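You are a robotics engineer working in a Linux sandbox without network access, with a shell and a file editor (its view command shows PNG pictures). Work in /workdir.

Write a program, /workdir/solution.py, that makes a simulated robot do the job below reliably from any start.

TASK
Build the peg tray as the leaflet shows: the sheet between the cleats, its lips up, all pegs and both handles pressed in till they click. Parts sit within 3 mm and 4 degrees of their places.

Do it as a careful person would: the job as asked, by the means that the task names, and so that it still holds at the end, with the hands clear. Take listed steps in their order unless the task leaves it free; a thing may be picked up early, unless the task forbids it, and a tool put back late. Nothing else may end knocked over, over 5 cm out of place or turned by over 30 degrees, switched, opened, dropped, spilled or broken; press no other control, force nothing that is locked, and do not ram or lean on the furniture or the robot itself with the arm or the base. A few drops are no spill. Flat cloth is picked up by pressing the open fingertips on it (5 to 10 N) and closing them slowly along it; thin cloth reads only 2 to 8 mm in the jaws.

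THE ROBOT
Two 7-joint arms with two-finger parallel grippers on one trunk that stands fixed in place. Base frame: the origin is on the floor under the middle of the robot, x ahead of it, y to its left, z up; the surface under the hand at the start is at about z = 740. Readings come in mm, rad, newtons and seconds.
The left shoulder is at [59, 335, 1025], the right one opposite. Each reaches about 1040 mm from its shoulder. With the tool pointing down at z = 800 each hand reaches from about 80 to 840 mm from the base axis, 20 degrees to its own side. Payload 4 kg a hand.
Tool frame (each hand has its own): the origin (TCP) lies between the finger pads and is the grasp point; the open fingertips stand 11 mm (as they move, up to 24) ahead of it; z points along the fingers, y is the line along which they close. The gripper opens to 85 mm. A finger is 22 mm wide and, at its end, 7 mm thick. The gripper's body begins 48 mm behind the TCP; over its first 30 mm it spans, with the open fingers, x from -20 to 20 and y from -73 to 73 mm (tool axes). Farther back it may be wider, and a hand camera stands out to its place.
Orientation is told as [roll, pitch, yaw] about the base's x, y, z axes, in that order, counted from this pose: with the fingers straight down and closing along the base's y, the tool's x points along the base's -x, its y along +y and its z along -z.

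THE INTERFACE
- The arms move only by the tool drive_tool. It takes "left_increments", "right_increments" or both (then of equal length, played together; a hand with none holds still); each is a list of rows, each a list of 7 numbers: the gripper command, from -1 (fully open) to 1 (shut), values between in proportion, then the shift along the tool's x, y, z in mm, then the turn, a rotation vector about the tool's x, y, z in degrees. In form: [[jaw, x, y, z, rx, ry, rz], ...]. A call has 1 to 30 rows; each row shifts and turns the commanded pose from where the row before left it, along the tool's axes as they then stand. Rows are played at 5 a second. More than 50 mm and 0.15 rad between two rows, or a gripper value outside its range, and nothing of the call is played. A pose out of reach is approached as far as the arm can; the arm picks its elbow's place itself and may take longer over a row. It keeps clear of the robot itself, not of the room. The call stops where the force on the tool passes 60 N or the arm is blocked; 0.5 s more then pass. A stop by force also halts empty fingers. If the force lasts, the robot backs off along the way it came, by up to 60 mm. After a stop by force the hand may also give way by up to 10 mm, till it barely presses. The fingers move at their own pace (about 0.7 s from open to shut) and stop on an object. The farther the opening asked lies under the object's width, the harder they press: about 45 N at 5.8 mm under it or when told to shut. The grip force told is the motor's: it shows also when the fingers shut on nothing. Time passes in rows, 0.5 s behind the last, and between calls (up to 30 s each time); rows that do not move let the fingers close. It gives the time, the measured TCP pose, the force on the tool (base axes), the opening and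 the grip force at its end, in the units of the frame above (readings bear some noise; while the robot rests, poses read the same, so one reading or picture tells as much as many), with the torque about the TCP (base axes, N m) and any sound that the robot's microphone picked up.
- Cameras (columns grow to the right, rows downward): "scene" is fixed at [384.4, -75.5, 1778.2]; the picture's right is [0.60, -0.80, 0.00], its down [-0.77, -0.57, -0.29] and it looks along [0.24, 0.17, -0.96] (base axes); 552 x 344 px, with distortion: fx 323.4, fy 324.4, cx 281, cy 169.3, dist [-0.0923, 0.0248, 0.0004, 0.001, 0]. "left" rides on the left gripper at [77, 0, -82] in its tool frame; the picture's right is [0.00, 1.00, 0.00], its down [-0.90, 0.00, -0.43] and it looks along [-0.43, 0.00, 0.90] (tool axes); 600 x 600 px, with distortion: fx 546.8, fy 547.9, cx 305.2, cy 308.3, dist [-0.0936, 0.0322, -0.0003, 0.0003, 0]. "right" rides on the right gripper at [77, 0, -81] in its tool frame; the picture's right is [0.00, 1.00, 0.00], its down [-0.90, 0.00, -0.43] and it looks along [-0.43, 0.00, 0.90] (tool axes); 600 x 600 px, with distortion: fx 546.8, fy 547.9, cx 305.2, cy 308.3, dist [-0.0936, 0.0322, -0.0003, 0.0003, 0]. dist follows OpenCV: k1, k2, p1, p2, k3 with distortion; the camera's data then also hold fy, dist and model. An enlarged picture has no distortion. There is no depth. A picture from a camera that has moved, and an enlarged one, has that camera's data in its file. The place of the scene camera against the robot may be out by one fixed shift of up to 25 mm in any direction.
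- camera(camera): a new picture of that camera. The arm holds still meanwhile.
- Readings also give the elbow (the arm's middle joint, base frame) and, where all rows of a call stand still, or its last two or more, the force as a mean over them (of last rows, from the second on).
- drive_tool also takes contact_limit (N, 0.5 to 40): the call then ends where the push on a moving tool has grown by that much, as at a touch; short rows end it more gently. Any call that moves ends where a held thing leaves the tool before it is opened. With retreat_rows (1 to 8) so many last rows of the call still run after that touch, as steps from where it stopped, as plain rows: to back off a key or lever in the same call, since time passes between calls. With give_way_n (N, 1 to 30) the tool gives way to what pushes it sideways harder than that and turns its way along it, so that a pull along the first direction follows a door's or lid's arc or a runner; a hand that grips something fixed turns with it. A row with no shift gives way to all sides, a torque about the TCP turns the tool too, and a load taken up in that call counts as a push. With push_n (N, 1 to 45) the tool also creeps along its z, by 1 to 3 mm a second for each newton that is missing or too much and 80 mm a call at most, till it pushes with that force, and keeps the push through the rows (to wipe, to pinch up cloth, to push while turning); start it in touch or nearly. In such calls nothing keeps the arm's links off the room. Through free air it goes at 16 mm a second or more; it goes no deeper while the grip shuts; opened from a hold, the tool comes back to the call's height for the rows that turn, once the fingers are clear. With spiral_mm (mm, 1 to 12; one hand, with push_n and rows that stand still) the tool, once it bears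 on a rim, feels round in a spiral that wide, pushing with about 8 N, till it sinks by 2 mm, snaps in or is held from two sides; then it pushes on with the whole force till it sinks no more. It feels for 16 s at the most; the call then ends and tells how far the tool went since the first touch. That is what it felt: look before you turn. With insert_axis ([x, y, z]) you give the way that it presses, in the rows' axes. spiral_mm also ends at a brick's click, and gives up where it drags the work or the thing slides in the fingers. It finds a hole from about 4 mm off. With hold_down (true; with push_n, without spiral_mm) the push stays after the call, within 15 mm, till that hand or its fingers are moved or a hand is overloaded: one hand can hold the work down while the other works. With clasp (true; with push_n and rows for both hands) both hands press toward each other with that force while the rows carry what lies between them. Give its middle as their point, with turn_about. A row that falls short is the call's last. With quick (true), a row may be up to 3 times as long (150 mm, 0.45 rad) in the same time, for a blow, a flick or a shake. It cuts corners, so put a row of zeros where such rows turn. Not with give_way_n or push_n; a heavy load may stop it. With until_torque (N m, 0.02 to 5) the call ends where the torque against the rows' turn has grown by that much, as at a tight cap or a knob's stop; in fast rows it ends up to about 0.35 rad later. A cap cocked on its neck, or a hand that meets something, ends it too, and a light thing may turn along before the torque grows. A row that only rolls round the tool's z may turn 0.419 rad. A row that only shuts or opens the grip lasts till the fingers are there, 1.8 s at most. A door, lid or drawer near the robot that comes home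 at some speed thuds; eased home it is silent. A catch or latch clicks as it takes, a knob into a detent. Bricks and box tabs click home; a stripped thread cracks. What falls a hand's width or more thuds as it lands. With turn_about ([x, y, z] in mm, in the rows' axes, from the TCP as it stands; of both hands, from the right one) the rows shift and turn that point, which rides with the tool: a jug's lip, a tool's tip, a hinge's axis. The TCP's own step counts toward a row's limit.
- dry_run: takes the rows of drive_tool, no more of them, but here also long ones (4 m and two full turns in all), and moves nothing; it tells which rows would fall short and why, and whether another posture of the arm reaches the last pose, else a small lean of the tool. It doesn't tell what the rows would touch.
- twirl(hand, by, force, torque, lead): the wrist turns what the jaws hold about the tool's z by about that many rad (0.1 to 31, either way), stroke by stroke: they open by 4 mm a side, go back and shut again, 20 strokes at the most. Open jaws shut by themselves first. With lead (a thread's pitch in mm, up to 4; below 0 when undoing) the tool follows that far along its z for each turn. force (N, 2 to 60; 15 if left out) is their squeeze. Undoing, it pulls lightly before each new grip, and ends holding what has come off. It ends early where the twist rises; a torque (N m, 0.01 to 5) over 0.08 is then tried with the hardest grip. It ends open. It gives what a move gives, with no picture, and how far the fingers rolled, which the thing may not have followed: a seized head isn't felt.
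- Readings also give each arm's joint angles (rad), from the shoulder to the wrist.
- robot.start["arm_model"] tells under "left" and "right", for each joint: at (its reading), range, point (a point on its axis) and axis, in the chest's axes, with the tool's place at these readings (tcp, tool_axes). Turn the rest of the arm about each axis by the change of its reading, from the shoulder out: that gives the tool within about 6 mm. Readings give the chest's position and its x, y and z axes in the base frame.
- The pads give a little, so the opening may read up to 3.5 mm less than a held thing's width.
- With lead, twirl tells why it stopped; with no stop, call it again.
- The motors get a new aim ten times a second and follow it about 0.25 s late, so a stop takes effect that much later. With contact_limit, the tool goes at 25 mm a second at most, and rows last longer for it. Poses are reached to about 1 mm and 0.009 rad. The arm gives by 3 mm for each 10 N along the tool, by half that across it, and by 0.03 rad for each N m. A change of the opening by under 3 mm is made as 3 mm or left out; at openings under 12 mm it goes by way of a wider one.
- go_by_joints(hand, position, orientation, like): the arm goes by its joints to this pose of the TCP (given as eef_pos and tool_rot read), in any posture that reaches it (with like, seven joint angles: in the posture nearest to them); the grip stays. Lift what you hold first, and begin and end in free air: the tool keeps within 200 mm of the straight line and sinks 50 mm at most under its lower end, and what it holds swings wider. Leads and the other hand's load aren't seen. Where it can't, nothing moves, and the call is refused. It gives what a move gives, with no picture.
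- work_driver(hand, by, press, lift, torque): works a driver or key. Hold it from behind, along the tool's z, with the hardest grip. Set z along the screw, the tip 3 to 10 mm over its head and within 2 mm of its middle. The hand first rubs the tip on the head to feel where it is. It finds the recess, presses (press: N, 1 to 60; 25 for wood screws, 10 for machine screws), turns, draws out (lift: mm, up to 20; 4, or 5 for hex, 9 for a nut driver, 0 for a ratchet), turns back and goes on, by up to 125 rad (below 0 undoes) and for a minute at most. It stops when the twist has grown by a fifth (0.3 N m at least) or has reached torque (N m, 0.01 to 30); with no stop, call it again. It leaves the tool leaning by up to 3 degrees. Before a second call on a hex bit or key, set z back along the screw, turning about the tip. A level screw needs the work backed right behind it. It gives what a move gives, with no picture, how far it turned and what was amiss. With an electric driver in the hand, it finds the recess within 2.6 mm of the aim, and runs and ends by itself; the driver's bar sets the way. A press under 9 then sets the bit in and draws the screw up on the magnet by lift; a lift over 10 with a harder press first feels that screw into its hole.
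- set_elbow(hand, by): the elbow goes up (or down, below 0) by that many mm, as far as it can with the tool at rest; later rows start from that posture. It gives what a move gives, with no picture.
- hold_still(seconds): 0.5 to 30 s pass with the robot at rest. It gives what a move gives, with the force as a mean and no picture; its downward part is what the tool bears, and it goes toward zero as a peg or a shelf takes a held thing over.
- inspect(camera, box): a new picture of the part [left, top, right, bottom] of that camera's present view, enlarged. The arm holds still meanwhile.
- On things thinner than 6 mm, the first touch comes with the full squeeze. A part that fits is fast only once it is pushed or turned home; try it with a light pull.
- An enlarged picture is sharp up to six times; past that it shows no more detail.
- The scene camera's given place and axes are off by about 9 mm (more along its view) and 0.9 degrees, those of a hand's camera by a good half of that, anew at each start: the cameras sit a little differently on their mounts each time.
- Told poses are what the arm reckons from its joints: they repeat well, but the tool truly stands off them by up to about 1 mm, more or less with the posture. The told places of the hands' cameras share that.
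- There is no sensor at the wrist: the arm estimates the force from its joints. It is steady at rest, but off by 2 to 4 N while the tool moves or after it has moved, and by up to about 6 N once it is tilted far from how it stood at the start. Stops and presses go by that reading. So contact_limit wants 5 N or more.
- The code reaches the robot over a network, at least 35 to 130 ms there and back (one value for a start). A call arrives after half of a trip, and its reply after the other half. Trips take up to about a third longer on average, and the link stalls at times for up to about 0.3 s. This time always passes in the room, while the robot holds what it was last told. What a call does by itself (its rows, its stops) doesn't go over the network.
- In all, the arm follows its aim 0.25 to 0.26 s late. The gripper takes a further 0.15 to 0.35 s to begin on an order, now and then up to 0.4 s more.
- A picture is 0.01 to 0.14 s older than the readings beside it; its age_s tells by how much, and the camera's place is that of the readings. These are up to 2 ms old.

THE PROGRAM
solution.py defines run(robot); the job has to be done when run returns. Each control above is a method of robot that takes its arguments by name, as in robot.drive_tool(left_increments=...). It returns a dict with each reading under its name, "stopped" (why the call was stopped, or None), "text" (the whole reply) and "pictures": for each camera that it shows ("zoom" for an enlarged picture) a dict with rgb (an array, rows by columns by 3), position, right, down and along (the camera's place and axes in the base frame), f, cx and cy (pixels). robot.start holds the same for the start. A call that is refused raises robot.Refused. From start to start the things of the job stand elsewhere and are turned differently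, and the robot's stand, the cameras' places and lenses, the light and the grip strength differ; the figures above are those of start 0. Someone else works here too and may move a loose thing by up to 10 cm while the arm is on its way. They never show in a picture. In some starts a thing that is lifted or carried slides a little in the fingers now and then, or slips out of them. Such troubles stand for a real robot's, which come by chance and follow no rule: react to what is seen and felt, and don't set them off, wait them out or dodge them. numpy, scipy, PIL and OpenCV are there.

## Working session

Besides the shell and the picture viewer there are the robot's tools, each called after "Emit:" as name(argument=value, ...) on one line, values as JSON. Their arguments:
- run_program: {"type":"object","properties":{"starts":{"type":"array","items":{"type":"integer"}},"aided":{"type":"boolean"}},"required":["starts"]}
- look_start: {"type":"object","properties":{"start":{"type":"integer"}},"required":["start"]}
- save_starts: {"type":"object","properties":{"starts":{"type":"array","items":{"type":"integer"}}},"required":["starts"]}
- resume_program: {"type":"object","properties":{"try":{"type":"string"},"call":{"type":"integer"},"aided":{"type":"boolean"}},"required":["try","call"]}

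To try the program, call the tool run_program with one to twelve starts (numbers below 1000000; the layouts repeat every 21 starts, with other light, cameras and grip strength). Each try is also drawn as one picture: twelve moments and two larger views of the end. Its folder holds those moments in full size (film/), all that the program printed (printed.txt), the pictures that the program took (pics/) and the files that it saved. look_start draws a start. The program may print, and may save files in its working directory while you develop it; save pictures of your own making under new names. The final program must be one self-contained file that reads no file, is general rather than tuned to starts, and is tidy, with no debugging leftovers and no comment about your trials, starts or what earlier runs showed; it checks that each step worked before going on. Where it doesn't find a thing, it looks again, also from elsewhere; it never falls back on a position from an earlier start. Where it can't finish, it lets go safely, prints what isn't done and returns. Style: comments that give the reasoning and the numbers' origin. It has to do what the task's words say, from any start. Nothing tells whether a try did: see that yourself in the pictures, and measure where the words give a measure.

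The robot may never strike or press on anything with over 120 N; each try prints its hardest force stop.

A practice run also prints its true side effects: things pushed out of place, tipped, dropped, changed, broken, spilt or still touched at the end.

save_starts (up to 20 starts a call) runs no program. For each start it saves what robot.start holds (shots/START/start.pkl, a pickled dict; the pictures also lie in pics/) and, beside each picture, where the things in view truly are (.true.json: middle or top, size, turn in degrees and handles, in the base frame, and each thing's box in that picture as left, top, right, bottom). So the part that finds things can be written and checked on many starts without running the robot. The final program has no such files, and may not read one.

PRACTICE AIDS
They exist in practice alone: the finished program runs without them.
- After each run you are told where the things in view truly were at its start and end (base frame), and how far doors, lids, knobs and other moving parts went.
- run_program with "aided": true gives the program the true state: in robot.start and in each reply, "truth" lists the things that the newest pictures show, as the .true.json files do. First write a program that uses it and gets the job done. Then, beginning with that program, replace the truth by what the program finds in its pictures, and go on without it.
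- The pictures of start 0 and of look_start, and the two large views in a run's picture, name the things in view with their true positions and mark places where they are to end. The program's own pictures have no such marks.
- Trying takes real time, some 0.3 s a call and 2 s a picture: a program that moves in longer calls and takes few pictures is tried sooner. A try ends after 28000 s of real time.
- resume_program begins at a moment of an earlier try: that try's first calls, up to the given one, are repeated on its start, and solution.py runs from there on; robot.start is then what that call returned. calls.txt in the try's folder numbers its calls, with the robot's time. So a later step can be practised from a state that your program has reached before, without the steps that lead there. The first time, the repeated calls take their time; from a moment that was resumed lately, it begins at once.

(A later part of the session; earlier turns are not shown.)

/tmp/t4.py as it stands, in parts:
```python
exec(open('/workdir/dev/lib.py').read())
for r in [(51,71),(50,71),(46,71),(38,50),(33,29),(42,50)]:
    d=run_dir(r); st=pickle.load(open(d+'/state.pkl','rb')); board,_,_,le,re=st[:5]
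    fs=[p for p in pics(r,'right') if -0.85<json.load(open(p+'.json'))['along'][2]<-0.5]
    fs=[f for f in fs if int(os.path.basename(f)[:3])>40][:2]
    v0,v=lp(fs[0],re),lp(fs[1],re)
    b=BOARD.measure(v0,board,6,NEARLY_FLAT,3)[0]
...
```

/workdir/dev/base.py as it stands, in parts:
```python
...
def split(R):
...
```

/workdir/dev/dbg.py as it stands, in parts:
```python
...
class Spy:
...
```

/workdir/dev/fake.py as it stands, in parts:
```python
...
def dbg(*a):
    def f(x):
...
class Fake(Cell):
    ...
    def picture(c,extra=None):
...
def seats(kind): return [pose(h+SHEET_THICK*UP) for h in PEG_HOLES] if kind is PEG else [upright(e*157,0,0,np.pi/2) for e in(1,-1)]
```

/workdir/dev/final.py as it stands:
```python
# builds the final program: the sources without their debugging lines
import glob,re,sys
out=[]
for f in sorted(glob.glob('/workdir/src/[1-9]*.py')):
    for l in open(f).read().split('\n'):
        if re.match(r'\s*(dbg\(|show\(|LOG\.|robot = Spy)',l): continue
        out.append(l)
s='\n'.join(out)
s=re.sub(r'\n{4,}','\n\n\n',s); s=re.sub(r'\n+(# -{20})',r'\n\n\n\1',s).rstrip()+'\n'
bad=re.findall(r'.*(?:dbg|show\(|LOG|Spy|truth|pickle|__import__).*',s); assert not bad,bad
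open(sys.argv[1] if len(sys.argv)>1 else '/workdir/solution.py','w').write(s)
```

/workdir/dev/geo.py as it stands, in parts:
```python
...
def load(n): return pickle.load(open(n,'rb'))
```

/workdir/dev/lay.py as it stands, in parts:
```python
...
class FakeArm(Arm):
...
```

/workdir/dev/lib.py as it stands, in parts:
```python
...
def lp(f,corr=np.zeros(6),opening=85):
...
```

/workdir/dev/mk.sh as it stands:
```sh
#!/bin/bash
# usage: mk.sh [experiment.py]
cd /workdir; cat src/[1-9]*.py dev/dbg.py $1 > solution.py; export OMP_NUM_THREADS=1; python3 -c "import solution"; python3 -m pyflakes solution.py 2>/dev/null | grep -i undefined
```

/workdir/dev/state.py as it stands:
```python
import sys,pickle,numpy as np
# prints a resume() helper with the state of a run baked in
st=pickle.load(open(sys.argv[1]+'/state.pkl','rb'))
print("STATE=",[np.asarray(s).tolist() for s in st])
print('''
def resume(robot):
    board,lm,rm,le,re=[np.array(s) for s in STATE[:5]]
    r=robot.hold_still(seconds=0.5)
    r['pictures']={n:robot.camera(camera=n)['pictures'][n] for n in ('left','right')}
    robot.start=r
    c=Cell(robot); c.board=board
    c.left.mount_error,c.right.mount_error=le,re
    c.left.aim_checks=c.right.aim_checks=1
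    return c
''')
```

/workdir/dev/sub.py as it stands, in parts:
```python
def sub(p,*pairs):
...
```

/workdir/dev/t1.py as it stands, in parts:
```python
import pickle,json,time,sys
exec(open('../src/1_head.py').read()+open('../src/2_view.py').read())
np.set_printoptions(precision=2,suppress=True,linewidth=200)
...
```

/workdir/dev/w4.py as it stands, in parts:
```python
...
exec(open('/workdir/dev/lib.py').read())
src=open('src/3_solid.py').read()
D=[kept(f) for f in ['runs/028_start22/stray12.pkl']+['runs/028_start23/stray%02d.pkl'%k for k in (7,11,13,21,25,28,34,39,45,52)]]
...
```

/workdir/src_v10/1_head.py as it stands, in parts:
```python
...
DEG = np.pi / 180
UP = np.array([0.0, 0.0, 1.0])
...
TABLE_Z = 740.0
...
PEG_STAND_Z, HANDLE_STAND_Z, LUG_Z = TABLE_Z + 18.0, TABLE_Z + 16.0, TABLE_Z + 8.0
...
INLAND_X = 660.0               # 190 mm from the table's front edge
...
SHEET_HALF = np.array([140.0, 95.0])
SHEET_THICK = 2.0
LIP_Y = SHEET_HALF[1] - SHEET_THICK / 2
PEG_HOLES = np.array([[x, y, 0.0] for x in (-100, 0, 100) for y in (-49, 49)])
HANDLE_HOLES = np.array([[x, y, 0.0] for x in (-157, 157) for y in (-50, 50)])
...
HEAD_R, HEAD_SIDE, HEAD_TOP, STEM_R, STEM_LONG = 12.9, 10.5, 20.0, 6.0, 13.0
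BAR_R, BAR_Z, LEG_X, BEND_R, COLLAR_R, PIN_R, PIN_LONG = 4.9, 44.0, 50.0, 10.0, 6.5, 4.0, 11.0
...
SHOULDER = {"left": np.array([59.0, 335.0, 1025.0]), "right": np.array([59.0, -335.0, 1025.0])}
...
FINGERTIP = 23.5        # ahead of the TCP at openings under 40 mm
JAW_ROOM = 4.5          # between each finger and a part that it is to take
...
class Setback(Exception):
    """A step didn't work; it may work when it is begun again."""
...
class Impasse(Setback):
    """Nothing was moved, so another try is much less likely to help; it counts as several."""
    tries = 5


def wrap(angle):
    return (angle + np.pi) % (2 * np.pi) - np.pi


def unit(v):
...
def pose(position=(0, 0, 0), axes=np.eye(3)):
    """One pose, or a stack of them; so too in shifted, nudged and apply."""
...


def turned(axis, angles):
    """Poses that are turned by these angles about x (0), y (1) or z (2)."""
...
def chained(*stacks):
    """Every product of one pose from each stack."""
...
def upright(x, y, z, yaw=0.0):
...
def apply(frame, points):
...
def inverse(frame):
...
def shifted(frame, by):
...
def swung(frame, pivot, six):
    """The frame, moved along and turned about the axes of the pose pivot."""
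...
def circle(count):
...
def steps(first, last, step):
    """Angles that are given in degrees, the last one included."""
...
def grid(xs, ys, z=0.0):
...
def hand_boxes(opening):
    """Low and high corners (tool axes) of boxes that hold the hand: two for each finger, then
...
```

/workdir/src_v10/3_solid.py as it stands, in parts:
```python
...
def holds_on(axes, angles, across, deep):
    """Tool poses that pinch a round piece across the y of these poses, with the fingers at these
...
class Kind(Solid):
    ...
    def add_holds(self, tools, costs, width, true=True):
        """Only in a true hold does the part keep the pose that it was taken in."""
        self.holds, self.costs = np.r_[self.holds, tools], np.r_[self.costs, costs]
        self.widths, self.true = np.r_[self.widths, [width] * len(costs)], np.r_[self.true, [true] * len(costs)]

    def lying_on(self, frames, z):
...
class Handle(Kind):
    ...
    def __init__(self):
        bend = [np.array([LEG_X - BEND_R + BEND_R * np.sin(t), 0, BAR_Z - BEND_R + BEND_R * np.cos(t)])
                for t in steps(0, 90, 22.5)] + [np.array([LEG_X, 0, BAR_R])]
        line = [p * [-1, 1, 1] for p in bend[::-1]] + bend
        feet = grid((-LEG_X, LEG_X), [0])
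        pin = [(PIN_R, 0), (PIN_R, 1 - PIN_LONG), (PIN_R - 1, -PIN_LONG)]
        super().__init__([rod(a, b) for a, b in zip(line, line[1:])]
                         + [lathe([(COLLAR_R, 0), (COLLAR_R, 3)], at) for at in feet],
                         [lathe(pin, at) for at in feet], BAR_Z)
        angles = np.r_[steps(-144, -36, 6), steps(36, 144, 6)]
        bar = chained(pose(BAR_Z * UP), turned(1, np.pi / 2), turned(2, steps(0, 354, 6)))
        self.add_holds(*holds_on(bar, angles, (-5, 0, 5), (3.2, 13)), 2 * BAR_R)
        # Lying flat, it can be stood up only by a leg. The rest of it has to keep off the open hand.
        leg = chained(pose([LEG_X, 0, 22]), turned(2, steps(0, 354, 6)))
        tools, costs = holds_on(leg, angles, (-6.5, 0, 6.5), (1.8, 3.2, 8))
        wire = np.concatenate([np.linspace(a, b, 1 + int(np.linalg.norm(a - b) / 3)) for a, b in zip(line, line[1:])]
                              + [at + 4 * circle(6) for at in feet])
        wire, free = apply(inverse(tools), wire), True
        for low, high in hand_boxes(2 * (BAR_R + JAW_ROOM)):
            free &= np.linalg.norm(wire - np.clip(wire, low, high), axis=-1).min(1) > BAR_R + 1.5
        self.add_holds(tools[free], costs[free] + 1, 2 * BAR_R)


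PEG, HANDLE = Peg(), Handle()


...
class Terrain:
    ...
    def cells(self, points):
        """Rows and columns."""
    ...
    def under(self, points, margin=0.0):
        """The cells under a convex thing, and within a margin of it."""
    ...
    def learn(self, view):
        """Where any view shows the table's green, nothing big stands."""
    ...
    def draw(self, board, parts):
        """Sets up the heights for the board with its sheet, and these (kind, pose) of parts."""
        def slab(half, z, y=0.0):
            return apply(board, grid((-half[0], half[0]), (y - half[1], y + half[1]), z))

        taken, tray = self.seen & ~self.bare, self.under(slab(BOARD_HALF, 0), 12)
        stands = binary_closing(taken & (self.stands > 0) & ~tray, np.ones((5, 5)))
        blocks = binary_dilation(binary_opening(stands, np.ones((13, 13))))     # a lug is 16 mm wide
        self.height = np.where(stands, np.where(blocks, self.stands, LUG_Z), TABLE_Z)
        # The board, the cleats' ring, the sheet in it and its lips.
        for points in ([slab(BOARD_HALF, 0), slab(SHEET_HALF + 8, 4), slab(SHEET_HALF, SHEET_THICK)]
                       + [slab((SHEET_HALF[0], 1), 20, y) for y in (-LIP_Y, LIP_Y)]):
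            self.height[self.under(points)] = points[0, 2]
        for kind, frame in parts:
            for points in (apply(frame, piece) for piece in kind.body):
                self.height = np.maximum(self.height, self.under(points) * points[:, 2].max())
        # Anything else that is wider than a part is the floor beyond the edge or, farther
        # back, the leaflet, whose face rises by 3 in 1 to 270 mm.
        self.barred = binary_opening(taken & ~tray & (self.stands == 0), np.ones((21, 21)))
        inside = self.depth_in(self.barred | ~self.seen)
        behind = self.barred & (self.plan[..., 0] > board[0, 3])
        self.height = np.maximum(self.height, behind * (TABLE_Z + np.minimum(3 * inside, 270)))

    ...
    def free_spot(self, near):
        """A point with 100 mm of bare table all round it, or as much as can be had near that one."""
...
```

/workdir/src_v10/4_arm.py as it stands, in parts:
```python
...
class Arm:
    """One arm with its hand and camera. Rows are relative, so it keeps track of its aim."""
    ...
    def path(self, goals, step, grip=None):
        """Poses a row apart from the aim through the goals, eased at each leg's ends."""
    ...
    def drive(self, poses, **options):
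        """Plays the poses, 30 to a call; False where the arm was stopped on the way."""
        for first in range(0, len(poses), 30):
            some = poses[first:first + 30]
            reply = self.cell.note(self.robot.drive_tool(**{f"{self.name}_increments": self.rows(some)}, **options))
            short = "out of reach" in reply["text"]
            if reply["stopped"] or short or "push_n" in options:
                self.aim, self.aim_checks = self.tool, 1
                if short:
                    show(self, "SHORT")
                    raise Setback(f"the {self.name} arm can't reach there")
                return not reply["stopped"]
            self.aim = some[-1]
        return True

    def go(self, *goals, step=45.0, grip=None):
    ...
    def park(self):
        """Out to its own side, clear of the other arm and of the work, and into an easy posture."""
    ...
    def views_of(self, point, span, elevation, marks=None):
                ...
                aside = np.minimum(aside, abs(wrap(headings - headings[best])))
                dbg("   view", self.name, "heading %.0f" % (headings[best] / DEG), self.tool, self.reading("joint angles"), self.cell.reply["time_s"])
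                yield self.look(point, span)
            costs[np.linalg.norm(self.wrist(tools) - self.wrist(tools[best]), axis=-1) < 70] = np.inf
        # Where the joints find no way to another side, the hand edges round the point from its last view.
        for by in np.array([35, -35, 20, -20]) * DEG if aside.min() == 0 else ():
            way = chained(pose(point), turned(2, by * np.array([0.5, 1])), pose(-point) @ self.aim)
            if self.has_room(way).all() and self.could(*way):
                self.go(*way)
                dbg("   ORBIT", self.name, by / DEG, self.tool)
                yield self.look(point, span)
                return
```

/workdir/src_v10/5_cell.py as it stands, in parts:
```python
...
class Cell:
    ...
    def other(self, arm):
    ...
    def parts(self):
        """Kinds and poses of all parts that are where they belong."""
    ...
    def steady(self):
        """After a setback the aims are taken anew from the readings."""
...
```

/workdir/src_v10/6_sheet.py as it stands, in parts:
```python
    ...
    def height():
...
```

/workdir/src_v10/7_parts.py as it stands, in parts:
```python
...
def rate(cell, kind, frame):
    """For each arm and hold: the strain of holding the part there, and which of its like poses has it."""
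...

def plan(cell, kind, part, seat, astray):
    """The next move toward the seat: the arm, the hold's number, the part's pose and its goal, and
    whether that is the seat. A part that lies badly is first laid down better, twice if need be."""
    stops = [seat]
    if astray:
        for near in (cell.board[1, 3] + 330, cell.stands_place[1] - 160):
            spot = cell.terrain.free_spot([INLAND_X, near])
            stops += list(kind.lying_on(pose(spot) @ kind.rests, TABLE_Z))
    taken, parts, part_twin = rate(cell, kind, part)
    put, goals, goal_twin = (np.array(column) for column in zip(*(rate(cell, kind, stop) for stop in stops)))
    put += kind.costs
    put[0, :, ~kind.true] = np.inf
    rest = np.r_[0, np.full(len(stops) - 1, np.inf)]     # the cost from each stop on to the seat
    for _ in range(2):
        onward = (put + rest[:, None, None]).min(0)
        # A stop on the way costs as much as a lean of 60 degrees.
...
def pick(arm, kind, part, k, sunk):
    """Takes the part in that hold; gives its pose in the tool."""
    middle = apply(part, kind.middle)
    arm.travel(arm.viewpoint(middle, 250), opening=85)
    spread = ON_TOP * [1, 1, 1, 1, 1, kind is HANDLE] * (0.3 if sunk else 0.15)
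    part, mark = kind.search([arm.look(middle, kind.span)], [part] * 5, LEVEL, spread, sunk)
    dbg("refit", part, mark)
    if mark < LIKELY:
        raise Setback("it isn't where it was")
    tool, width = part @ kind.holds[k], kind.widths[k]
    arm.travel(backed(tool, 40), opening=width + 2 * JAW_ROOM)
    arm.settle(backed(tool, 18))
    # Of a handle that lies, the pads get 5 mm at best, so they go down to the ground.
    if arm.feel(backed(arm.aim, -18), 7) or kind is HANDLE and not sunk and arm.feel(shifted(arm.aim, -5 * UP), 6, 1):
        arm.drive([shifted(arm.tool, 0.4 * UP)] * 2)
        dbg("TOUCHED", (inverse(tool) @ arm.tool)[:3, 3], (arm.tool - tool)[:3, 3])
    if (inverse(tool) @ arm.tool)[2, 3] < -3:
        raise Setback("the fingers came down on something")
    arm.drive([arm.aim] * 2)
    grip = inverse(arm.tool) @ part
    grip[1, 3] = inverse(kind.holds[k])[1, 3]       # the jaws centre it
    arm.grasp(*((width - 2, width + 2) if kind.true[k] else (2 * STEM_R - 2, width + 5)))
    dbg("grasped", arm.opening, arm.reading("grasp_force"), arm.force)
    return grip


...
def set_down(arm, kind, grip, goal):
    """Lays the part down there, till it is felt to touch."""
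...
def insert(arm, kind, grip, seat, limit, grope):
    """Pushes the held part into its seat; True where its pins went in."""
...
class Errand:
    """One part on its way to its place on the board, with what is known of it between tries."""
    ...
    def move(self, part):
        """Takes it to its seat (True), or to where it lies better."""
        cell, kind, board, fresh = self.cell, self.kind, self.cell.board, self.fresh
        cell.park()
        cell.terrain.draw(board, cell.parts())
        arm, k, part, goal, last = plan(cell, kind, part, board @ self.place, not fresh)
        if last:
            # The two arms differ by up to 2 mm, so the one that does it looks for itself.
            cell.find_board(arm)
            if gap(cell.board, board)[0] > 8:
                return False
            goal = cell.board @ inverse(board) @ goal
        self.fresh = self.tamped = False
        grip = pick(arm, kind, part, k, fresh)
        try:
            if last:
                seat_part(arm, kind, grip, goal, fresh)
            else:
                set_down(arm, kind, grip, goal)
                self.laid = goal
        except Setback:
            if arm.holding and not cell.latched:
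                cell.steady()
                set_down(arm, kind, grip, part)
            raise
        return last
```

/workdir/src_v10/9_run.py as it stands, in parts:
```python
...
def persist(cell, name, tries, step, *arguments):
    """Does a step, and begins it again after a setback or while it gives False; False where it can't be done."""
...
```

```bash
cd /workdir; export OMP_NUM_THREADS=1; python3 - <<'E'
import sys; sys.path.insert(0,'dev')
from sub import *
sub('1_head.py',
("LIP_Y = SHEET_HALF[1] - SHEET_THICK / 2\n","LIP_X, LIP_Y = 111.0, SHEET_HALF[1] - SHEET_THICK / 2       # where a lip ends\n"),
('''    tries = 5

''','''    tries = 5


class Shortfall(Setback):
    """An arm has stopped short of its pose without touching anything."""

'''))
sub('4_arm.py',
('''raise Setback(f"the {self.name} arm can't reach there")''','''raise Shortfall(f"the {self.name} arm can't reach there")'''),
('''                self.go(*way)
                dbg("   ORBIT"''','''                with contextlib.suppress(Shortfall):    # a view from nearly there is as good
                    self.go(*way)
                dbg("   ORBIT"'''))
sub('3_solid.py',
("[slab((SHEET_HALF[0], 1), 20, y)","[slab((LIP_X, 1), 20, y)"),
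('''        bar = chained(pose(BAR_Z * UP), turned(1, np.pi / 2), turned(2, steps(0, 354, 6)))
        self.add_holds(*holds_on(bar, angles, (-5, 0, 5), (3.2, 13)), 2 * BAR_R)
        # Lying flat, it can be stood up only by a leg. The rest of it has to keep off the open hand.
        leg = chained(pose([LEG_X, 0, 22]), turned(2, steps(0, 354, 6)))
        tools, costs = holds_on(leg, angles, (-6.5, 0, 6.5), (1.8, 3.2, 8))
        wire = np.concatenate([np.linspace(a, b, 1 + int(np.linalg.norm(a - b) / 3)) for a, b in zip(line, line[1:])]
                              + [at + 4 * circle(6) for at in feet])
        wire, free = apply(inverse(tools), wire), True
        for low, high in hand_boxes(2 * (BAR_R + JAW_ROOM)):
            free &= np.linalg.norm(wire - np.clip(wire, low, high), axis=-1).min(1) > BAR_R + 1.5
        self.add_holds(tools[free], costs[free] + 1, 2 * BAR_R)
''','''        bar = chained(pose(BAR_Z * UP), turned(1, np.pi / 2), turned(2, steps(0, 354, 6)))
        self.add_holds(*holds_on(bar, angles, (-5, 0, 5), (3.2, 13)), 2 * BAR_R)
        wire = np.concatenate([np.linspace(a, b, 1 + int(np.linalg.norm(a - b) / 3)) for a, b in zip(line, line[1:])]
                              + [at + 4 * circle(6) for at in feet])
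        # Lying flat, it can be stood up only by a leg. Where the middle of the bar and the legs are hemmed
        # in, it is carried off by another part of the bar. The rest of it has to keep off the open hand.
        leg = chained(pose([LEG_X, 0, 22]), turned(2, steps(0, 354, 6)))
        off_middle = chained(pose(grid((15, 29), [0])), bar[::2])
        for (tools, costs), true in ((holds_on(leg, angles, (-6.5, 0, 6.5), (1.8, 3.2, 8)), True),
                                     (holds_on(off_middle, angles[::2], (-5, 0, 5), (3.2, 8)), False)):
            points, free = apply(inverse(tools), wire), True
            for low, high in hand_boxes(2 * (BAR_R + JAW_ROOM)):
                free &= np.linalg.norm(points - np.clip(points, low, high), axis=-1).min(1) > BAR_R + 1.5
            self.add_holds(tools[free], costs[free] + 1, 2 * BAR_R, true)
'''),
('''"""Only in a true hold does the part keep the pose that it was taken in."""''','''"""Only a true hold keeps the part's pose well enough to take it to its seat."""'''))
sub('7_parts.py',
("(2 * STEM_R - 2, width + 5)))","(min(width, 2 * STEM_R) - 2, width + 5)))"),
('''                cell.steady()
                set_down(arm, kind, grip, part)''','''                cell.steady()
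                cell.other(arm).park()      # it may have been watching from over the way back
                set_down(arm, kind, grip, part)'''))
E
cat > /tmp/t3.py <<'E'
exec(open('/workdir/dev/fake.py').read())
board,lm,rm,le,re_=pickle.load(open('runs/054_start105/state.pkl','rb'))
c=Fake('054_start105')
for n in ('398_right','401_right','405_left','407_left','409_left'): c.terrain.learn(lp('runs/053_start105/pics/'+n, le if 'left' in n else re_))
c.stock={PEG:[],HANDLE:c.stock[HANDLE][1:]}; c.mounted=[(PEG,s) for s in seats(PEG)]; c.terrain.draw(c.board,c.parts())
frame=pickle.load(open('/tmp/h105.pkl','rb'))
r=rate(c,HANDLE,frame)[0]; print(np.isfinite(r).sum(1), np.isfinite(r[:,HANDLE.true]).sum(1), len(HANDLE.holds), HANDLE.true.sum())
FakeArm.above=Arm.above
t=time.time(); plan(c,HANDLE,frame,c.board@seats(HANDLE)[0],True); print(time.time()-t)
E
python3 /tmp/t3.py; cat dev/lay.py | head -30
```

```text
[26 35] [0 0] 27386 22844
exec(open('/workdir/dev/lib.py').read())
def layouts():
    out=[]
    for s in range(20):
        th={}
        for f in glob.glob(f'/workdir/shots/{s}/pics/*.true.json'):
            for t in json.load(open(f))['things']: th[(t['name'],tuple(t['centre']))]=t
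        g=lambda n:[t for t in th.values() if n in t['name']]
        out.append(dict(board=g('board'),sheet=g('sheet'),pegs=g('peg'),handles=g('handle')))
    return out
class FakeArm(Arm):
    def __init__(s,n): s.name=n; s.shoulder=SHOULDER[n]; s.side=1 if n=='left' else -1Traceback (most recent call last):
  File "/tmp/t3.py", line 9, in <module>
    t=time.time(); plan(c,HANDLE,frame,c.board@seats(HANDLE)[0],True); print(time.time()-t)
                   ~~~~^^^^^^^^^^^^^^^^^^^^^^^^^^^^^^^^^^^^^^^^^^^^^^
  File "/workdir/src/7_parts.py", line 172, in plan
    raise Impasse("it can't be reached")
Impasse: it can't be reached
```

```bash
cd /workdir; export OMP_NUM_THREADS=1; python3 - <<'E'
s=open('/tmp/t3.py').read()
s=s.replace("t=time.time(); plan(","""
K=np.flatnonzero(np.isfinite(r).any(0)); fr,tw=rate(c,HANDLE,frame)[1:]
spot=c.terrain.free_spot([INLAND_X,c.board[1,3]+330]); spot2=c.terrain.free_spot([INLAND_X,c.stands_place[1]-160]); print(spot,spot2)
for dz in (0,3,6,10):
    st=[s for sp in (spot,spot2) for s in HANDLE.lying_on(pose(sp)@HANDLE.rests,TABLE_Z+dz)]
    p=np.array([rate(c,HANDLE,s)[0] for s in st]); print(dz,np.isfinite(p+r).any(0).sum(1))
for k in K[::4]:
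    side=r[:,k].argmin(); dbg(r[:,k],HANDLE.holds[k],fr[tw[side,k]]@HANDLE.holds[k], apply(HANDLE.holds[k],FINGERTIP*UP))
t=time.time(); plan(""")
open('/tmp/t4.py','w').write(s)
E
python3 /tmp/t4.py
```

```text
[26 35] [0 0] 27386 22844
[660. 518. 740.] [ 660. -260.  740.]
0 [0 0]
3 [0 0]
6 [1 0]
10 [12  7]
[ inf 0.46] <[ 21.3 -16.7  53.7] y10.4 t61.6> <[710.5  35.8 789.2] y-180.0 t15.5> [14.01  2.64 42.48]
[0.66  inf] <[ 23.3 -17.6  49.7] y-162.4 t73.6> <[708.2  39.6 789.4] y2.9 t13.6> [13.7   2.78 43.1 ]
[ inf 0.45] <[ 30.5 -18.1  54.4] y10.4 t61.6> <[701.7  34.8 792.4] y-180.0 t15.5> [23.26  1.3  43.25]
[0.4 inf] <[25.3 19.6 50.4] y-162.4 t73.6> <[756.3  42.5 782.5] y-177.1 t13.6> [34.87 -0.85 43.73]
[0.77 0.77] <[21.1 16.8 53.7] y-158.8 t66.1> <[752.1  38.3 781.5] y177.8 t28.5> [34.93  0.3  44.18]
[ inf 0.83] <[25.3 15.3 57.8] y-169.2 t52.3> <[756.4  34.2 780.4] y175.6 t28.2> [34.87 -0.66 43.4 ]
[1.08 1.02] <[23.9 11.5 54.4] y-163.5 t57.2> <[754.1  36.3 776.2] y172.8 t34.7> [37.75 -2.63 41.64]
[ inf 1.26] <[24.8 11.7 60.1] y-176.1 t37.7> <[755.6  31.  777.7] y175.8 t37.3> [29.67 -1.84 41.47]
[1.23 1.24] <[19.1 17.5 49.7] y31.2 t76.7> <[749.8  42.2 781.5] y2.6 t31.5> [34.86  0.92 44.3 ]
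[1.37 1.38] <[22.3 12.9 51.4] y25.0 t68.2> <[752.4  39.4 777. ] y-3.0 t33.8> [38.07 -2.25 42.7 ]
[ inf 1.66] <[18.6  8.6 51.7] y19.4 t60.2> <[748.1  37.7 773.7] y-8.6 t38.9> [34.35 -4.42 40.02]Traceback (most recent call last):
  File "/tmp/t4.py", line 17, in <module>
    t=time.time(); plan(c,HANDLE,frame,c.board@seats(HANDLE)[0],True); print(time.time()-t)
                   ~~~~^^^^^^^^^^^^^^^^^^^^^^^^^^^^^^^^^^^^^^^^^^^^^^
  File "/workdir/src/7_parts.py", line 172, in plan
    raise Impasse("it can't be reached")
Impasse: it can't be reached
```

```bash
cd /workdir; export OMP_NUM_THREADS=1; python3 - <<'E'
import sys; sys.path.insert(0,'dev')
from sub import *
sub('7_parts.py',
("def plan(cell, kind, part, seat, astray):","def plan(cell, kind, part, seat, astray, fall=0):"),
("kind.lying_on(pose(spot) @ kind.rests, TABLE_Z))","kind.lying_on(pose(spot) @ kind.rests, TABLE_Z + fall))"),
('''    raise Impasse("it can't be reached")


# ---------------------------------------------------------------- handling''','''    # The fingertips reach up to 13 mm beyond a part, and may meet the table before it does.
    if astray and not fall:
        return plan(cell, kind, part, seat, astray, 13)
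    raise Impasse("it can't be reached")


# ---------------------------------------------------------------- handling'''))
E
python3 /tmp/t3.py; cat dev/e12.py; cat dev/induce.py | head -60
```

```text
[26 35] [0 0] 27386 22844
plan left stop 10 cost 7.73 true False hold <[ 21.3 -18.4  50. ] y13.1 t72.9> pick <[710.3  39.8 789.8] y-177.0 t7.7> put <[609.4 539.3 776.2] y86.8 t26.7> goal tilt 92.00
13.565224885940552

def run(robot):
    robot=Spy(robot)
    c=Cell(robot)
    for arm in c.arms: arm.at_ease=[-0.25,0.5,-0.9,1.45,0,0.7,0]
    arm=c.left
    def j(t): dbg(t,arm.tool,arm.reading('joint angles'),arm.reading('elbow'),c.reply['time_s'],[l[:300] for l in c.reply['text'].split('\n') if not l.startswith(('left_','right_','chest','time_s'))])
    j('start')
    c.right.park()
    arm.park(); j('parked')
    for b,r,z in ((0,450,1050),(0,350,1100),(-20,400,1150),(30,560,1010)):
        point=np.r_[arm.shoulder[:2]+r*np.array([np.cos(b*DEG),np.sin(b*DEG)]),z]
        ok=arm.swing(pose(point,arm.outward(point,10*DEG))); j('swing %s %s'%(ok,(b,r,z)))

# induced drops for practice: the part is let fall somewhere on its way
TODO=[False]; real_carry=carry; real_play=Arm.play; CHANCE=[None]
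def carry(arm, kind, grip, tool):
    if not TODO[0]: return real_carry(arm, kind, grip, tool)
    TODO[0]=False; calls=[0]
    def play(poses):
        calls[0]+=1
        if calls[0]==1: return real_play(arm,poses)
        del arm.play
        n=int(CHANCE[0].integers(0,max(len(poses)-3,1))); first=max(n-20,0)
        arm.drive(poses[:first]); rows=arm.rows(poses[first:n+4])
        for r in rows[n-first:]: r[0]=1-2*(arm.opening+8)/85
        arm.cell.reply=arm.robot.drive_tool(**{arm.name+'_increments':rows}); arm.holding=False
        dbg('INDUCED',kind.name,n,len(poses),poses[n+1]@grip); TODO.append((poses[n+1]@grip)[:3,3])
        raise Setback('induced')
    arm.play=play
    real_carry(arm,kind,grip,tool)
def all_places():
    return [(PEG, pose(hole + SHEET_THICK * UP)) for hole in PEG_HOLES]+[(HANDLE, upright(end * HANDLE_HOLES[-1, 0], 0, 0, np.pi / 2)) for end in CHANCE[0].permutation([1, -1])]
def seed(robot): CHANCE[0]=np.random.default_rng(int(abs(robot.start['left_eef_pos'][0]*1000+robot.start['pictures']['left']['rgb'].sum()))%100000)
```

```bash
cd /workdir; export OMP_NUM_THREADS=1; python3 dev/state.py runs/054_start105 > dev/e14.py; cat >> dev/e14.py <<'E'

def run(robot):
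    c=resume(robot); c.robot=robot=Spy(robot)
    for a in c.arms: a.robot=robot
    c.stock={PEG:[],HANDLE:[upright(739.6,-135.7,HANDLE_STAND_Z,0)]}
    c.mounted=[(PEG,pose(hole + SHEET_THICK * UP)) for hole in PEG_HOLES]
    pegs=np.array([upright(x,y,PEG_STAND_Z) for x in (555,605) for y in (-52,-100,-148)]); hs=np.array([upright(740,y,HANDLE_STAND_Z) for y in (-65,-135)])
    for kind,frames in ((PEG,pegs),(HANDLE,hs)): c.terrain.stands[c.terrain.under(np.concatenate(apply(frames,kind.points)),36)]=kind.stand_z
    c.stands_place=np.mean(np.r_[pegs,hs][:,:3,3],0)
    far = np.sign((c.board[:3, 3] - SHOULDER["right"]) @ c.board[:3, 0]) or 1
    keepst=c.stock[HANDLE]; c.stock[HANDLE]=[]
    e=Errand(c,HANDLE,upright(far * HANDLE_HOLES[-1, 0], 0, 0, np.pi / 2)); c.stock[HANDLE]=keepst
    persist(c,'handle',14,e.advance); dbg('DONE',c.latched,c.reply['time_s']); c.park()
E
dev/mk.sh dev/e14.py
```

```text
(no output)
```

Emit:
resume_program(try="053_start105", call=342, aided=true)

```text
start 105: the program ran to its end; ended at 831 s after 73 calls; force stops 0; side effects: none; picture: runs/057_start105/film.png
truly, at the start (base frame, mm): tray board middle [682.0, 187.0, 750.0], turned -110.0 degrees; facing sheet middle [685.0, 534.0, 749.0], turned 174.0 degrees; locating peg middle [555.0, -52.0, 761.0], turned -90.0 degrees; locating peg middle [555.0, -100.0, 761.0], turned -90.0 degrees; locating peg middle [555.0, -148.0, 761.0], turned -90.0 degrees; locating peg middle [605.0, -52.0, 761.0], turned -90.0 degrees; locating peg middle [605.0, -100.0, 761.0], turned -90.0 degrees; locating peg middle [605.0, -148.0, 761.0], turned -90.0 degrees; carrying handle middle [740.0, -65.0, 775.0], turned -90.0 degrees; carrying handle middle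 [740.0, -135.0, 775.0], turned -90.0 degrees
truly, at the end (base frame, mm): tray board middle [682.0, 186.0, 750.0], turned -110.0 degrees; facing sheet middle [683.0, 186.0, 765.0], turned -110.0 degrees; locating peg middle [602.0, 110.0, 762.0], turned -70.0 degrees; locating peg middle [636.0, 203.0, 761.0], turned -60.0 degrees; locating peg middle [671.0, 297.0, 761.0], turned -48.0 degrees; locating peg middle [694.0, 75.0, 762.0], turned -71.0 degrees; locating peg middle [728.0, 169.0, 761.0], turned -60.0 degrees; locating peg middle [763.0, 263.0, 761.0], turned -60.0 degrees; carrying handle middle [737.0, 334.0, 775.0], turned -110.0 degrees; carrying handle middle [740.0, -135.0, 775.0], turned -90.0 degrees
```

```bash
cd /workdir; cut -c1-300 runs/057_start105/log.txt | grep -v REFUSED
```

```text
hints 1.29 [723.97  49.5 ] 1.17 [721.39  49.53] 1.06 [482.34 -53.1 ] 1.00 [ 732.45 -121.87] 0.99 [584.63 182.86] 0.96 [ 736.   -141.54]
   view left heading 27 <[607.2 -10.1 923. ] y26.8 t8.5> [0.267, 1.047, -1.049, 0.935, 1.0, 1.511, 1.625] 684.40
   view left heading -73 <[685.2 175.5 923. ] y-73.5 t8.5> [0.471, 0.918, 0.747, 0.976, -0.724, 1.405, -1.703] 694.90
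studied handle <[725.   89.2 756.8] y-6.5 t58.4> tilt 58.41 mark 0.65 3
   #1 true-found [ 0.32 -0.14  0.23] tilt 58 
plan left stop 0 cost 2.76 true True hold <[ 12.8 -12.3  55. ] y10.8 t52.3> pick <[719.2  49.3 799.2] y176.4 t16.3> put <[727.9 349.2 811. ] y170.5 t52.3> goal tilt 0.00
refit <[724.9  90.  757.8] y173.6 t58.4> 0.60
grasped 10.10 37.50 [ 0.8 -0.5  1.9]
lifts [23 29 31 31 32 32 32 32 32 32 32 32 31 30 29 29 28 26 24 22 16 10]
   view right heading 25 <[594.3 250.5 907.4] y-0.2 t26.3> [0.499, 1.168, -1.079, 0.817, 1.079, 1.082, 1.904] 765.60
   view right heading 95 <[720.6 160.4 898.5] y145.7 t38.3> [0.503, 1.0, -0.065, 0.934, -0.41, 0.644, -0.86] 774.60
watched 2 mark 0.64 in seat <[-4.9 22.9 25.4] y3.7 t25.4> slid <[-5.7 22.9  0.3] y3.8 t25.6> SLID
   #2 true-found [-0.17 -0.03  0.4 ] tilt 25 25.44 
   view right heading 25 <[595.8 249.9 906.9] y-0.3 t26.4> [0.496, 1.168, -1.075, 0.819, 1.072, 1.075, 1.908] 791.80
   view right heading 95 <[720.8 159.8 898.4] y145.6 t38.4> [0.506, 0.998, -0.058, 0.939, -0.421, 0.639, -0.855] 800.60
watched 2 mark 0.59 in seat <[-0.3  0.4 25.5] y-0.2 t0.3> slid <[-0.1  0.5 -0.2] y0.2 t0.2> 
   #3 true-found [0.54 0.9  0.46] tilt 1 0.34 
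pressed True 11.3/1,-1,2 8.6/0,-1,2 5.4/1,-1,2 2.3/1,-1,3 1.5/2,-1,6 1.4/0,-1,8 1.4/1,-1,12 1.3/-0,-0,16 0.1/-2,-0,19* at <[-0.4 -0.5  0.1] y0.0 t0.4>
DONE True 827.10
```

```bash
cd /workdir; export OMP_NUM_THREADS=1; nproc; ls -d runs/05[0-4]_* runs/04[6-9]_* | while read d; do [ -f $d/state.pkl ] && grep -q "^PART" $d/log.txt && echo -n "$d "; done; cat > dev/cov3.py <<'E'
exec(open('/workdir/dev/fake.py').read())
VERBOSE=False; FakeArm.above=Arm.above
run=sys.argv[1]; rng=np.random.default_rng(int(run.split('start')[1])); kind=HANDLE
c=Fake(run); second=int(run.split('start')[1])%2
t=c.terrain
# the rest of the table, as the search's surveys would show it
X,Y=t.plan[...,0],t.plan[...,1]; more=~t.seen&(X>480)&(X<800)&(Y>-450)&(Y<800); t.seen|=more; t.bare|=more
far = np.sign((c.board[:3, 3] - SHOULDER["right"]) @ c.board[:3, 0]) or 1
places=[upright(e*157,0,0,np.pi/2) for e in (far,-far)]
c.stock={PEG:[],HANDLE:[] if second else c.stock[HANDLE][1:]}; c.mounted=[(PEG,s) for s in seats(PEG)]+[(HANDLE,places[0])]*second; t.draw(c.board,c.parts())
line=np.array([[-50,0,-8],[-50,0,34],[-47,0,41],[-40,0,44],[40,0,44],[47,0,41],[50,0,34],[50,0,-8.]])
W=np.concatenate([np.linspace(a,b,2+int(np.linalg.norm(a-b)/2)) for a,b in zip(line,line[1:])]); com=W.mean(0)
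H=t.height.copy()
for k,f in c.parts():
    if k is PEG:
        d=np.linalg.norm(t.plan-f[:2,3],axis=-1); m=d<15; H[m]=f[2,3]+np.where(d[m]<13,HEAD_SIDE+9.5*np.sqrt(np.clip(1-(d[m]/13)**2,0,1)),0)
from scipy.ndimage import grey_dilation
g=np.arange(-2,3)*2.; rr=np.hypot(*np.meshgrid(g,g)); H=grey_dilation(H,footprint=rr<4.9,structure=np.sqrt(np.clip(4.9**2-rr**2,0,None)))
def drop(F):
    P=apply(F,W); return shifted(F,(H[t.cells(P)]-P[...,2]).max(-1)[:,None]*UP)
def settle(f):
    f=drop(f[None])[0]
    for s in [1]*40+[.4]*20:
        piv=pose(apply(f,com)); F=drop(swung(f,piv,s*rng.normal(size=(60,6))*[.4,.4,0,.05,.05,.01]))
        z=apply(F,com[None])[:,0,2]
        if z.min()<apply(f,com)[2]-0.1*s: f=F[z.argmin()]
    return f
res=[]; bad=[]; a=np.mean([f[:3,3] for f in Fake(run).stock[HANDLE]],0); b=(c.board@places[second])[:3,3]
old=np.arange(len(kind.holds))<22844
for n in range(int(sys.argv[2])):
    while True:
        p=a+(b-a)*rng.uniform(0,1.1)+np.r_[rng.normal(0,35,2),0]
        f=settle(pose(p)@turned(2,rng.uniform(0,7))@turned(0,rng.choice([-1,1])*75*DEG)@pose(-com))
        if np.ptp(H[t.cells(apply(f,W))])>3 and not t.barred[t.cells(apply(f,W))].any(): break
    r=rate(c,kind,f)[0]; ok=np.isfinite(r).any(0)
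    try: pl=plan(c,kind,f,c.board@places[second],True); how=2 if pl[4] else 1 if kind.true[pl[1]] else 0.5
    except Impasse: how=0; bad.append(f)
    res.append((ok[old].any(),ok.any(),how))
res=np.array(res,float); print(run,len(res),'old pick',res[:,0].sum(),'new pick',res[:,1].sum(),'seat/true stop/untrue stop/none',[(res[:,2]==h).sum() for h in (2,1,.5,0)])
pickle.dump(bad,open('/tmp/bad_%s.pkl'%run,'wb'))
cv2.imwrite('/tmp/cov_%s.png'%run,cv2.resize(c.picture(np.concatenate([apply(f,W) for f in bad]) if bad else None)[110:340,280:640],None,fx=2,fy=2,interpolation=0)[...,::-1])
E
```

```text
1
runs/046_start68 runs/046_start69 runs/046_start70 runs/046_start71 runs/046_start72 runs/046_start73 runs/046_start74 runs/046_start75 runs/046_start76 runs/046_start77 runs/046_start78 runs/046_start79 runs/050_start35 runs/050_start39 runs/050_start47 runs/050_start56 runs/050_start68 runs/050_start71 runs/050_start75 runs/050_start77 runs/050_start80 runs/050_start81 runs/050_start82 runs/050_start83 runs/051_start14 runs/051_start56 runs/051_start71 runs/051_start77 runs/051_start98 runs/054_start105 
```

```bash
cd /workdir; export OMP_NUM_THREADS=1; time (for r in 054_start105 050_start39 050_start80 050_start47; do timeout 140 python3 dev/cov3.py $r 14; done)
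```

```text
054_start105 14 old pick 14.0 new pick 14.0 seat/true stop/untrue stop/none [np.int64(7), np.int64(7), np.int64(0), np.int64(0)]
050_start39 14 old pick 14.0 new pick 14.0 seat/true stop/untrue stop/none [np.int64(7), np.int64(7), np.int64(0), np.int64(0)]
050_start80 14 old pick 14.0 new pick 14.0 seat/true stop/untrue stop/none [np.int64(6), np.int64(8), np.int64(0), np.int64(0)]
050_start47 14 old pick 14.0 new pick 14.0 seat/true stop/untrue stop/none [np.int64(13), np.int64(1), np.int64(0), np.int64(0)]
real	4m26.344s
user	4m10.741s
sys	0m14.401s
```

```bash
cd /workdir; export OMP_NUM_THREADS=1; cp dev/e14.py dev/e15.py; cat >> dev/e15.py <<'E'

# first move only by the off-middle holds, and with the fall
real_plan, real_rate = plan, rate
FIRST=[True]
def plan(cell, kind, part, seat, astray, fall=0):
    global rate
    if not FIRST[0]: return real_plan(cell, kind, part, seat, astray, fall)
    FIRST[0]=False
    def rate(cell, kind, frame):
        out=real_rate(cell, kind, frame)
        if frame is part: out[0][:, kind.true]=np.inf
        return out
    try: return real_plan(cell, kind, part, seat, astray, 13)
    finally: rate=real_rate
E
dev/mk.sh dev/e15.py
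```

```text
(no output)
```

Emit:
resume_program(try="053_start105", call=342, aided=true)

```text
start 105: the program ran to its end; ended at 1077 s after 204 calls; force stops 0; side effects: none; picture: runs/058_start105/film.png
truly, at the start (base frame, mm): tray board middle [682.0, 187.0, 750.0], turned -110.0 degrees; facing sheet middle [685.0, 534.0, 749.0], turned 174.0 degrees; locating peg middle [555.0, -52.0, 761.0], turned -90.0 degrees; locating peg middle [555.0, -100.0, 761.0], turned -90.0 degrees; locating peg middle [555.0, -148.0, 761.0], turned -90.0 degrees; locating peg middle [605.0, -52.0, 761.0], turned -90.0 degrees; locating peg middle [605.0, -100.0, 761.0], turned -90.0 degrees; locating peg middle [605.0, -148.0, 761.0], turned -90.0 degrees; carrying handle middle [740.0, -65.0, 775.0], turned -90.0 degrees; carrying handle middle [740.0, -135.0, 775.0], turned -90.0 degrees
truly, at the end (base frame, mm): tray board middle [683.0, 186.0, 750.0], turned -111.0 degrees; facing sheet middle [684.0, 186.0, 765.0], turned -111.0 degrees; locating peg middle [602.0, 110.0, 762.0], turned -70.0 degrees; locating peg middle [637.0, 203.0, 761.0], turned -60.0 degrees; locating peg middle [672.0, 297.0, 761.0], turned -48.0 degrees; locating peg middle [694.0, 75.0, 762.0], turned -71.0 degrees; locating peg middle [729.0, 169.0, 761.0], turned -60.0 degrees; locating peg middle [764.0, 263.0, 761.0], turned -60.0 degrees; carrying handle middle [738.0, 333.0, 775.0], turned 69.0 degrees; carrying handle middle [740.0, -135.0, 775.0], turned -90.0 degrees
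```

```bash
cd /workdir; cut -c1-300 runs/058_start105/log.txt | grep -v REFUSED
```

```text
hints 1.29 [725.08  48.98] 1.16 [721.39  48.45] 1.03 [480.34 -52.98] 1.00 [ 732.02 -121.87] 1.00 [583.76 178.36] 0.96 [ 736.   -141.36]
   view left heading 27 <[608.3 -10.4 922.7] y27.0 t8.4> [0.271, 1.052, -1.052, 0.922, 1.004, 1.522, 1.627] 676.40
   view left heading -73 <[687.1 174.4 923. ] y-73.1 t8.4> [0.471, 0.923, 0.75, 0.965, -0.728, 1.41, -1.714] 686.90
studied handle <[725.   89.3 757. ] y-6.5 t58.4> tilt 58.35 mark 0.65 3
   #1 true-found [ 0.37 -0.23  0.02] tilt 58 
plan left stop 9 cost 7.62 true False hold <[25.8 15.1 45.6] y-169.2 t84.1> pick <[756.7  58.4 789.5] y-175.5 t25.8> put <[607.2 516.7 773.1] y59.2 t14.4> goal tilt 92.00
refit <[724.9  90.  757.7] y-6.4 t58.4> 0.63
grasped 10.10 37.70 [1.8 0.1 5.5]
lifts [25 30 30 30 30 29 29 28 27 26 24 29 29 29 29 29 29 23 21 20 18 18 18 15 10  5  0  0  0  0  0  0  0  0  0  0  0  0  0]
   view left heading -80 <[599.2 667.3 908.4] y-80.1 t8.6> [-0.581, 0.955, 0.136, 0.787, -0.244, 1.475, -1.047] 774.90
   view left heading 110 <[666.9 414.7 907.9] y109.8 t8.5> [-0.396, 1.035, -0.944, 0.942, 0.89, 1.559, 0.894] 781.40
studied handle <[662.3 517.5 746.5] y61.5 t88.0> tilt 92.03 mark 0.69 3
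   #2 true-found [0.36 0.48 0.14] tilt 92 
plan left stop 0 cost 4.91 true True hold <[50.  18.  35.7] y-90.0 t36.0> pick <[606.6 490.8 763.4] y151.6 t56.0> put <[682.5 333.5 791.7] y69.7 t36.0> goal tilt 0.00
refit <[662.5 517.2 746.6] y61.4 t88.0> 0.64
TOUCHED [-0.47  0.57  0.7 ] [ 0.01 -0.66 -0.78]
grasped 9.40 37.90 [1.4 0.4 2.6]
lifts [0 0 0 0 0 0 0 0 0 0 0 0 0 0 0 0 0 0 0 0 0 0 0 5 5 5 4 4 3 2 1 1 1 1 1 0 0]
   view right heading 85 <[693.2  55.7 983.3] y109.7 t26.5> [0.656, 0.841, 0.503, 0.932, -0.7, 1.103, -1.386] 848.50
watched 1 mark 0.62 in seat <[-0.5  1.8 23.2] y-0.8 t3.7> slid <[ 0.2  1.9 -2.4] y-0.7 t3.8> SLID
   #3 true-found [ 1.19  2.59 -2.14] tilt 4 3.72 WRONG
pressed False 11.6/0,2,3 10.7/-1,2,6 6.2/-1,2,4 4.2/-3,2,6 2.8/-3,2,8 1.9/-4,2,10 at <[ 0.9 -0.8  1.9] y0.6 t0.6>
TAMPED left <[739.9 333.4 829.3] y-90.1 t10.0> False 13.0/1,-0,1 10.2/0,-1,2 7.1/1,-1,2 6.1/1,-2,4 6.1/1,-2,8 6.0/-1,-1,11 5.9/-2,-1,15 5.9/-1,-1,18 5.8/-1,-1,22 5.7/-2,-1,26 5.6/-2,-1,28 5.6/-4,-0,31 5.6/-3,-1,35 5.5/-3,-1,38 5.5/-3,-1,41
hints 1.30 [734.54 333.55] 1.02 [480.33 -52.12] 1.00 [ 730.93 -121.4 ] 0.98 [584.92 180.67] 0.97 [744.65 356.97] 0.97 [749.83 361.65]
   view left heading -70 <[689.4 457.  948.4] y-70.2 t8.7> [-0.105, 0.897, 0.473, 0.829, -0.517, 1.494, -1.456] 968.00
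   view left heading 70 <[690.1 210.1 948.2] y70.0 t8.3> [-0.024, 1.028, -0.949, 0.787, 0.909, 1.62, 1.333] 976.90
studied handle <[737.9 334.4 761.8] y160.6 t6.2> tilt 6.21 mark 0.72 3
   #4 true-found [0.77 0.42 0.33] tilt 6 
plan left stop 0 cost 0.42 true True hold <[ 0.   0.  54.5] y0.0 t0.0> pick <[733.1 337.8 816.1] y160.6 t6.2> put <[737.1 333.4 810.5] y159.5 t0.0> goal tilt 0.00
refit <[737.8 334.3 761.9] y160.6 t6.2> 0.81
grasped 9.40 38.10 [1.7 0.  0.7]
lifts [5 5 3 0]
   view right heading 65 <[652.8 192.9 907.7] y89.3 t26.6> [-2.061, -1.25, -1.705, 0.819, -1.407, 1.258, -1.831] 1042.30
   ORBIT right 20.00 <[705.7 173.2 907.9] y109.7 t26.8>
watched 2 mark 0.66 in seat <[-0.1 -0.2 24.9] y-0.0 t0.8> slid <[ 0.5  0.3 -0.1] y0.0 t0.9> 
   #5 true-found [0.99 0.54 0.08] tilt 1 0.82 
pressed True 11.1/1,0,2 8.0/1,1,2 4.8/1,0,1 1.9/1,-0,2 1.5/0,-0,5 1.4/0,0,8 1.4/-2,0,12 1.4/-1,1,15 0.3/-1,2,18* at <[-0.7 -0.7  0.3] y0.1 t0.6>
DONE True 1072.90
```

```bash
cd /workdir; export OMP_NUM_THREADS=1; python3 dev/final.py; cp solution.py dev/final_v3.py; diff dev/final_v2.py solution.py; python3 -c "import solution"; awk 'length>120' solution.py | wc -l; grep -nE "dbg|show\(|LOG|Spy|truth|pickle|open\(" solution.py; md5sum solution.py
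```

```text
37c37
< LIP_Y = SHEET_HALF[1] - SHEET_THICK / 2
---
> LIP_X, LIP_Y = 111.0, SHEET_HALF[1] - SHEET_THICK / 2       # where a lip ends
68a69,72
> class Shortfall(Setback):
>     """An arm has stopped short of its pose without touching anything."""
> 
> 
634c638
<         """Only in a true hold does the part keep the pose that it was taken in."""
---
>         """Only a true hold keeps the part's pose well enough to take it to its seat."""
690,692d693
<         # Lying flat, it can be stood up only by a leg. The rest of it has to keep off the open hand.
<         leg = chained(pose([LEG_X, 0, 22]), turned(2, steps(0, 354, 6)))
<         tools, costs = holds_on(leg, angles, (-6.5, 0, 6.5), (1.8, 3.2, 8))
695,698c696,705
<         wire, free = apply(inverse(tools), wire), True
<         for low, high in hand_boxes(2 * (BAR_R + JAW_ROOM)):
<             free &= np.linalg.norm(wire - np.clip(wire, low, high), axis=-1).min(1) > BAR_R + 1.5
<         self.add_holds(tools[free], costs[free] + 1, 2 * BAR_R)
---
>         # Lying flat, it can be stood up only by a leg. Where the middle of the bar and the legs are hemmed
>         # in, it is carried off by another part of the bar. The rest of it has to keep off the open hand.
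>         leg = chained(pose([LEG_X, 0, 22]), turned(2, steps(0, 354, 6)))
>         off_middle = chained(pose(grid((15, 29), [0])), bar[::2])
>         for (tools, costs), true in ((holds_on(leg, angles, (-6.5, 0, 6.5), (1.8, 3.2, 8)), True),
>                                      (holds_on(off_middle, angles[::2], (-5, 0, 5), (3.2, 8)), False)):
>             points, free = apply(inverse(tools), wire), True
>             for low, high in hand_boxes(2 * (BAR_R + JAW_ROOM)):
>                 free &= np.linalg.norm(points - np.clip(points, low, high), axis=-1).min(1) > BAR_R + 1.5
>             self.add_holds(tools[free], costs[free] + 1, 2 * BAR_R, true)
756c763
<                        + [slab((SHEET_HALF[0], 1), 20, y) for y in (-LIP_Y, LIP_Y)]):
---
>                        + [slab((LIP_X, 1), 20, y) for y in (-LIP_Y, LIP_Y)]):
979c986
<                     raise Setback(f"the {self.name} arm can't reach there")
---
>                     raise Shortfall(f"the {self.name} arm can't reach there")
1113c1120,1121
<                 self.go(*way)
---
>                 with contextlib.suppress(Shortfall):    # a view from nearly there is as good
>                     self.go(*way)
1567c1575
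< def plan(cell, kind, part, seat, astray):
---
> def plan(cell, kind, part, seat, astray, fall=0):
1574c1582
<             stops += list(kind.lying_on(pose(spot) @ kind.rests, TABLE_Z))
---
>             stops += list(kind.lying_on(pose(spot) @ kind.rests, TABLE_Z + fall))
1597a1606,1608
>     # The fingertips reach up to 13 mm beyond a part, and may meet the table before it does.
>     if astray and not fall:
>         return plan(cell, kind, part, seat, astray, 13)
1622c1633
<     arm.grasp(*((width - 2, width + 2) if kind.true[k] else (2 * STEM_R - 2, width + 5)))
---
>     arm.grasp(*((width - 2, width + 2) if kind.true[k] else (min(width, 2 * STEM_R) - 2, width + 5)))
1856a1868
>                 cell.other(arm).park()      # it may have been watching from over the way back
0
da4ddcd1207b471584d2405e8743fe29  solution.py
```

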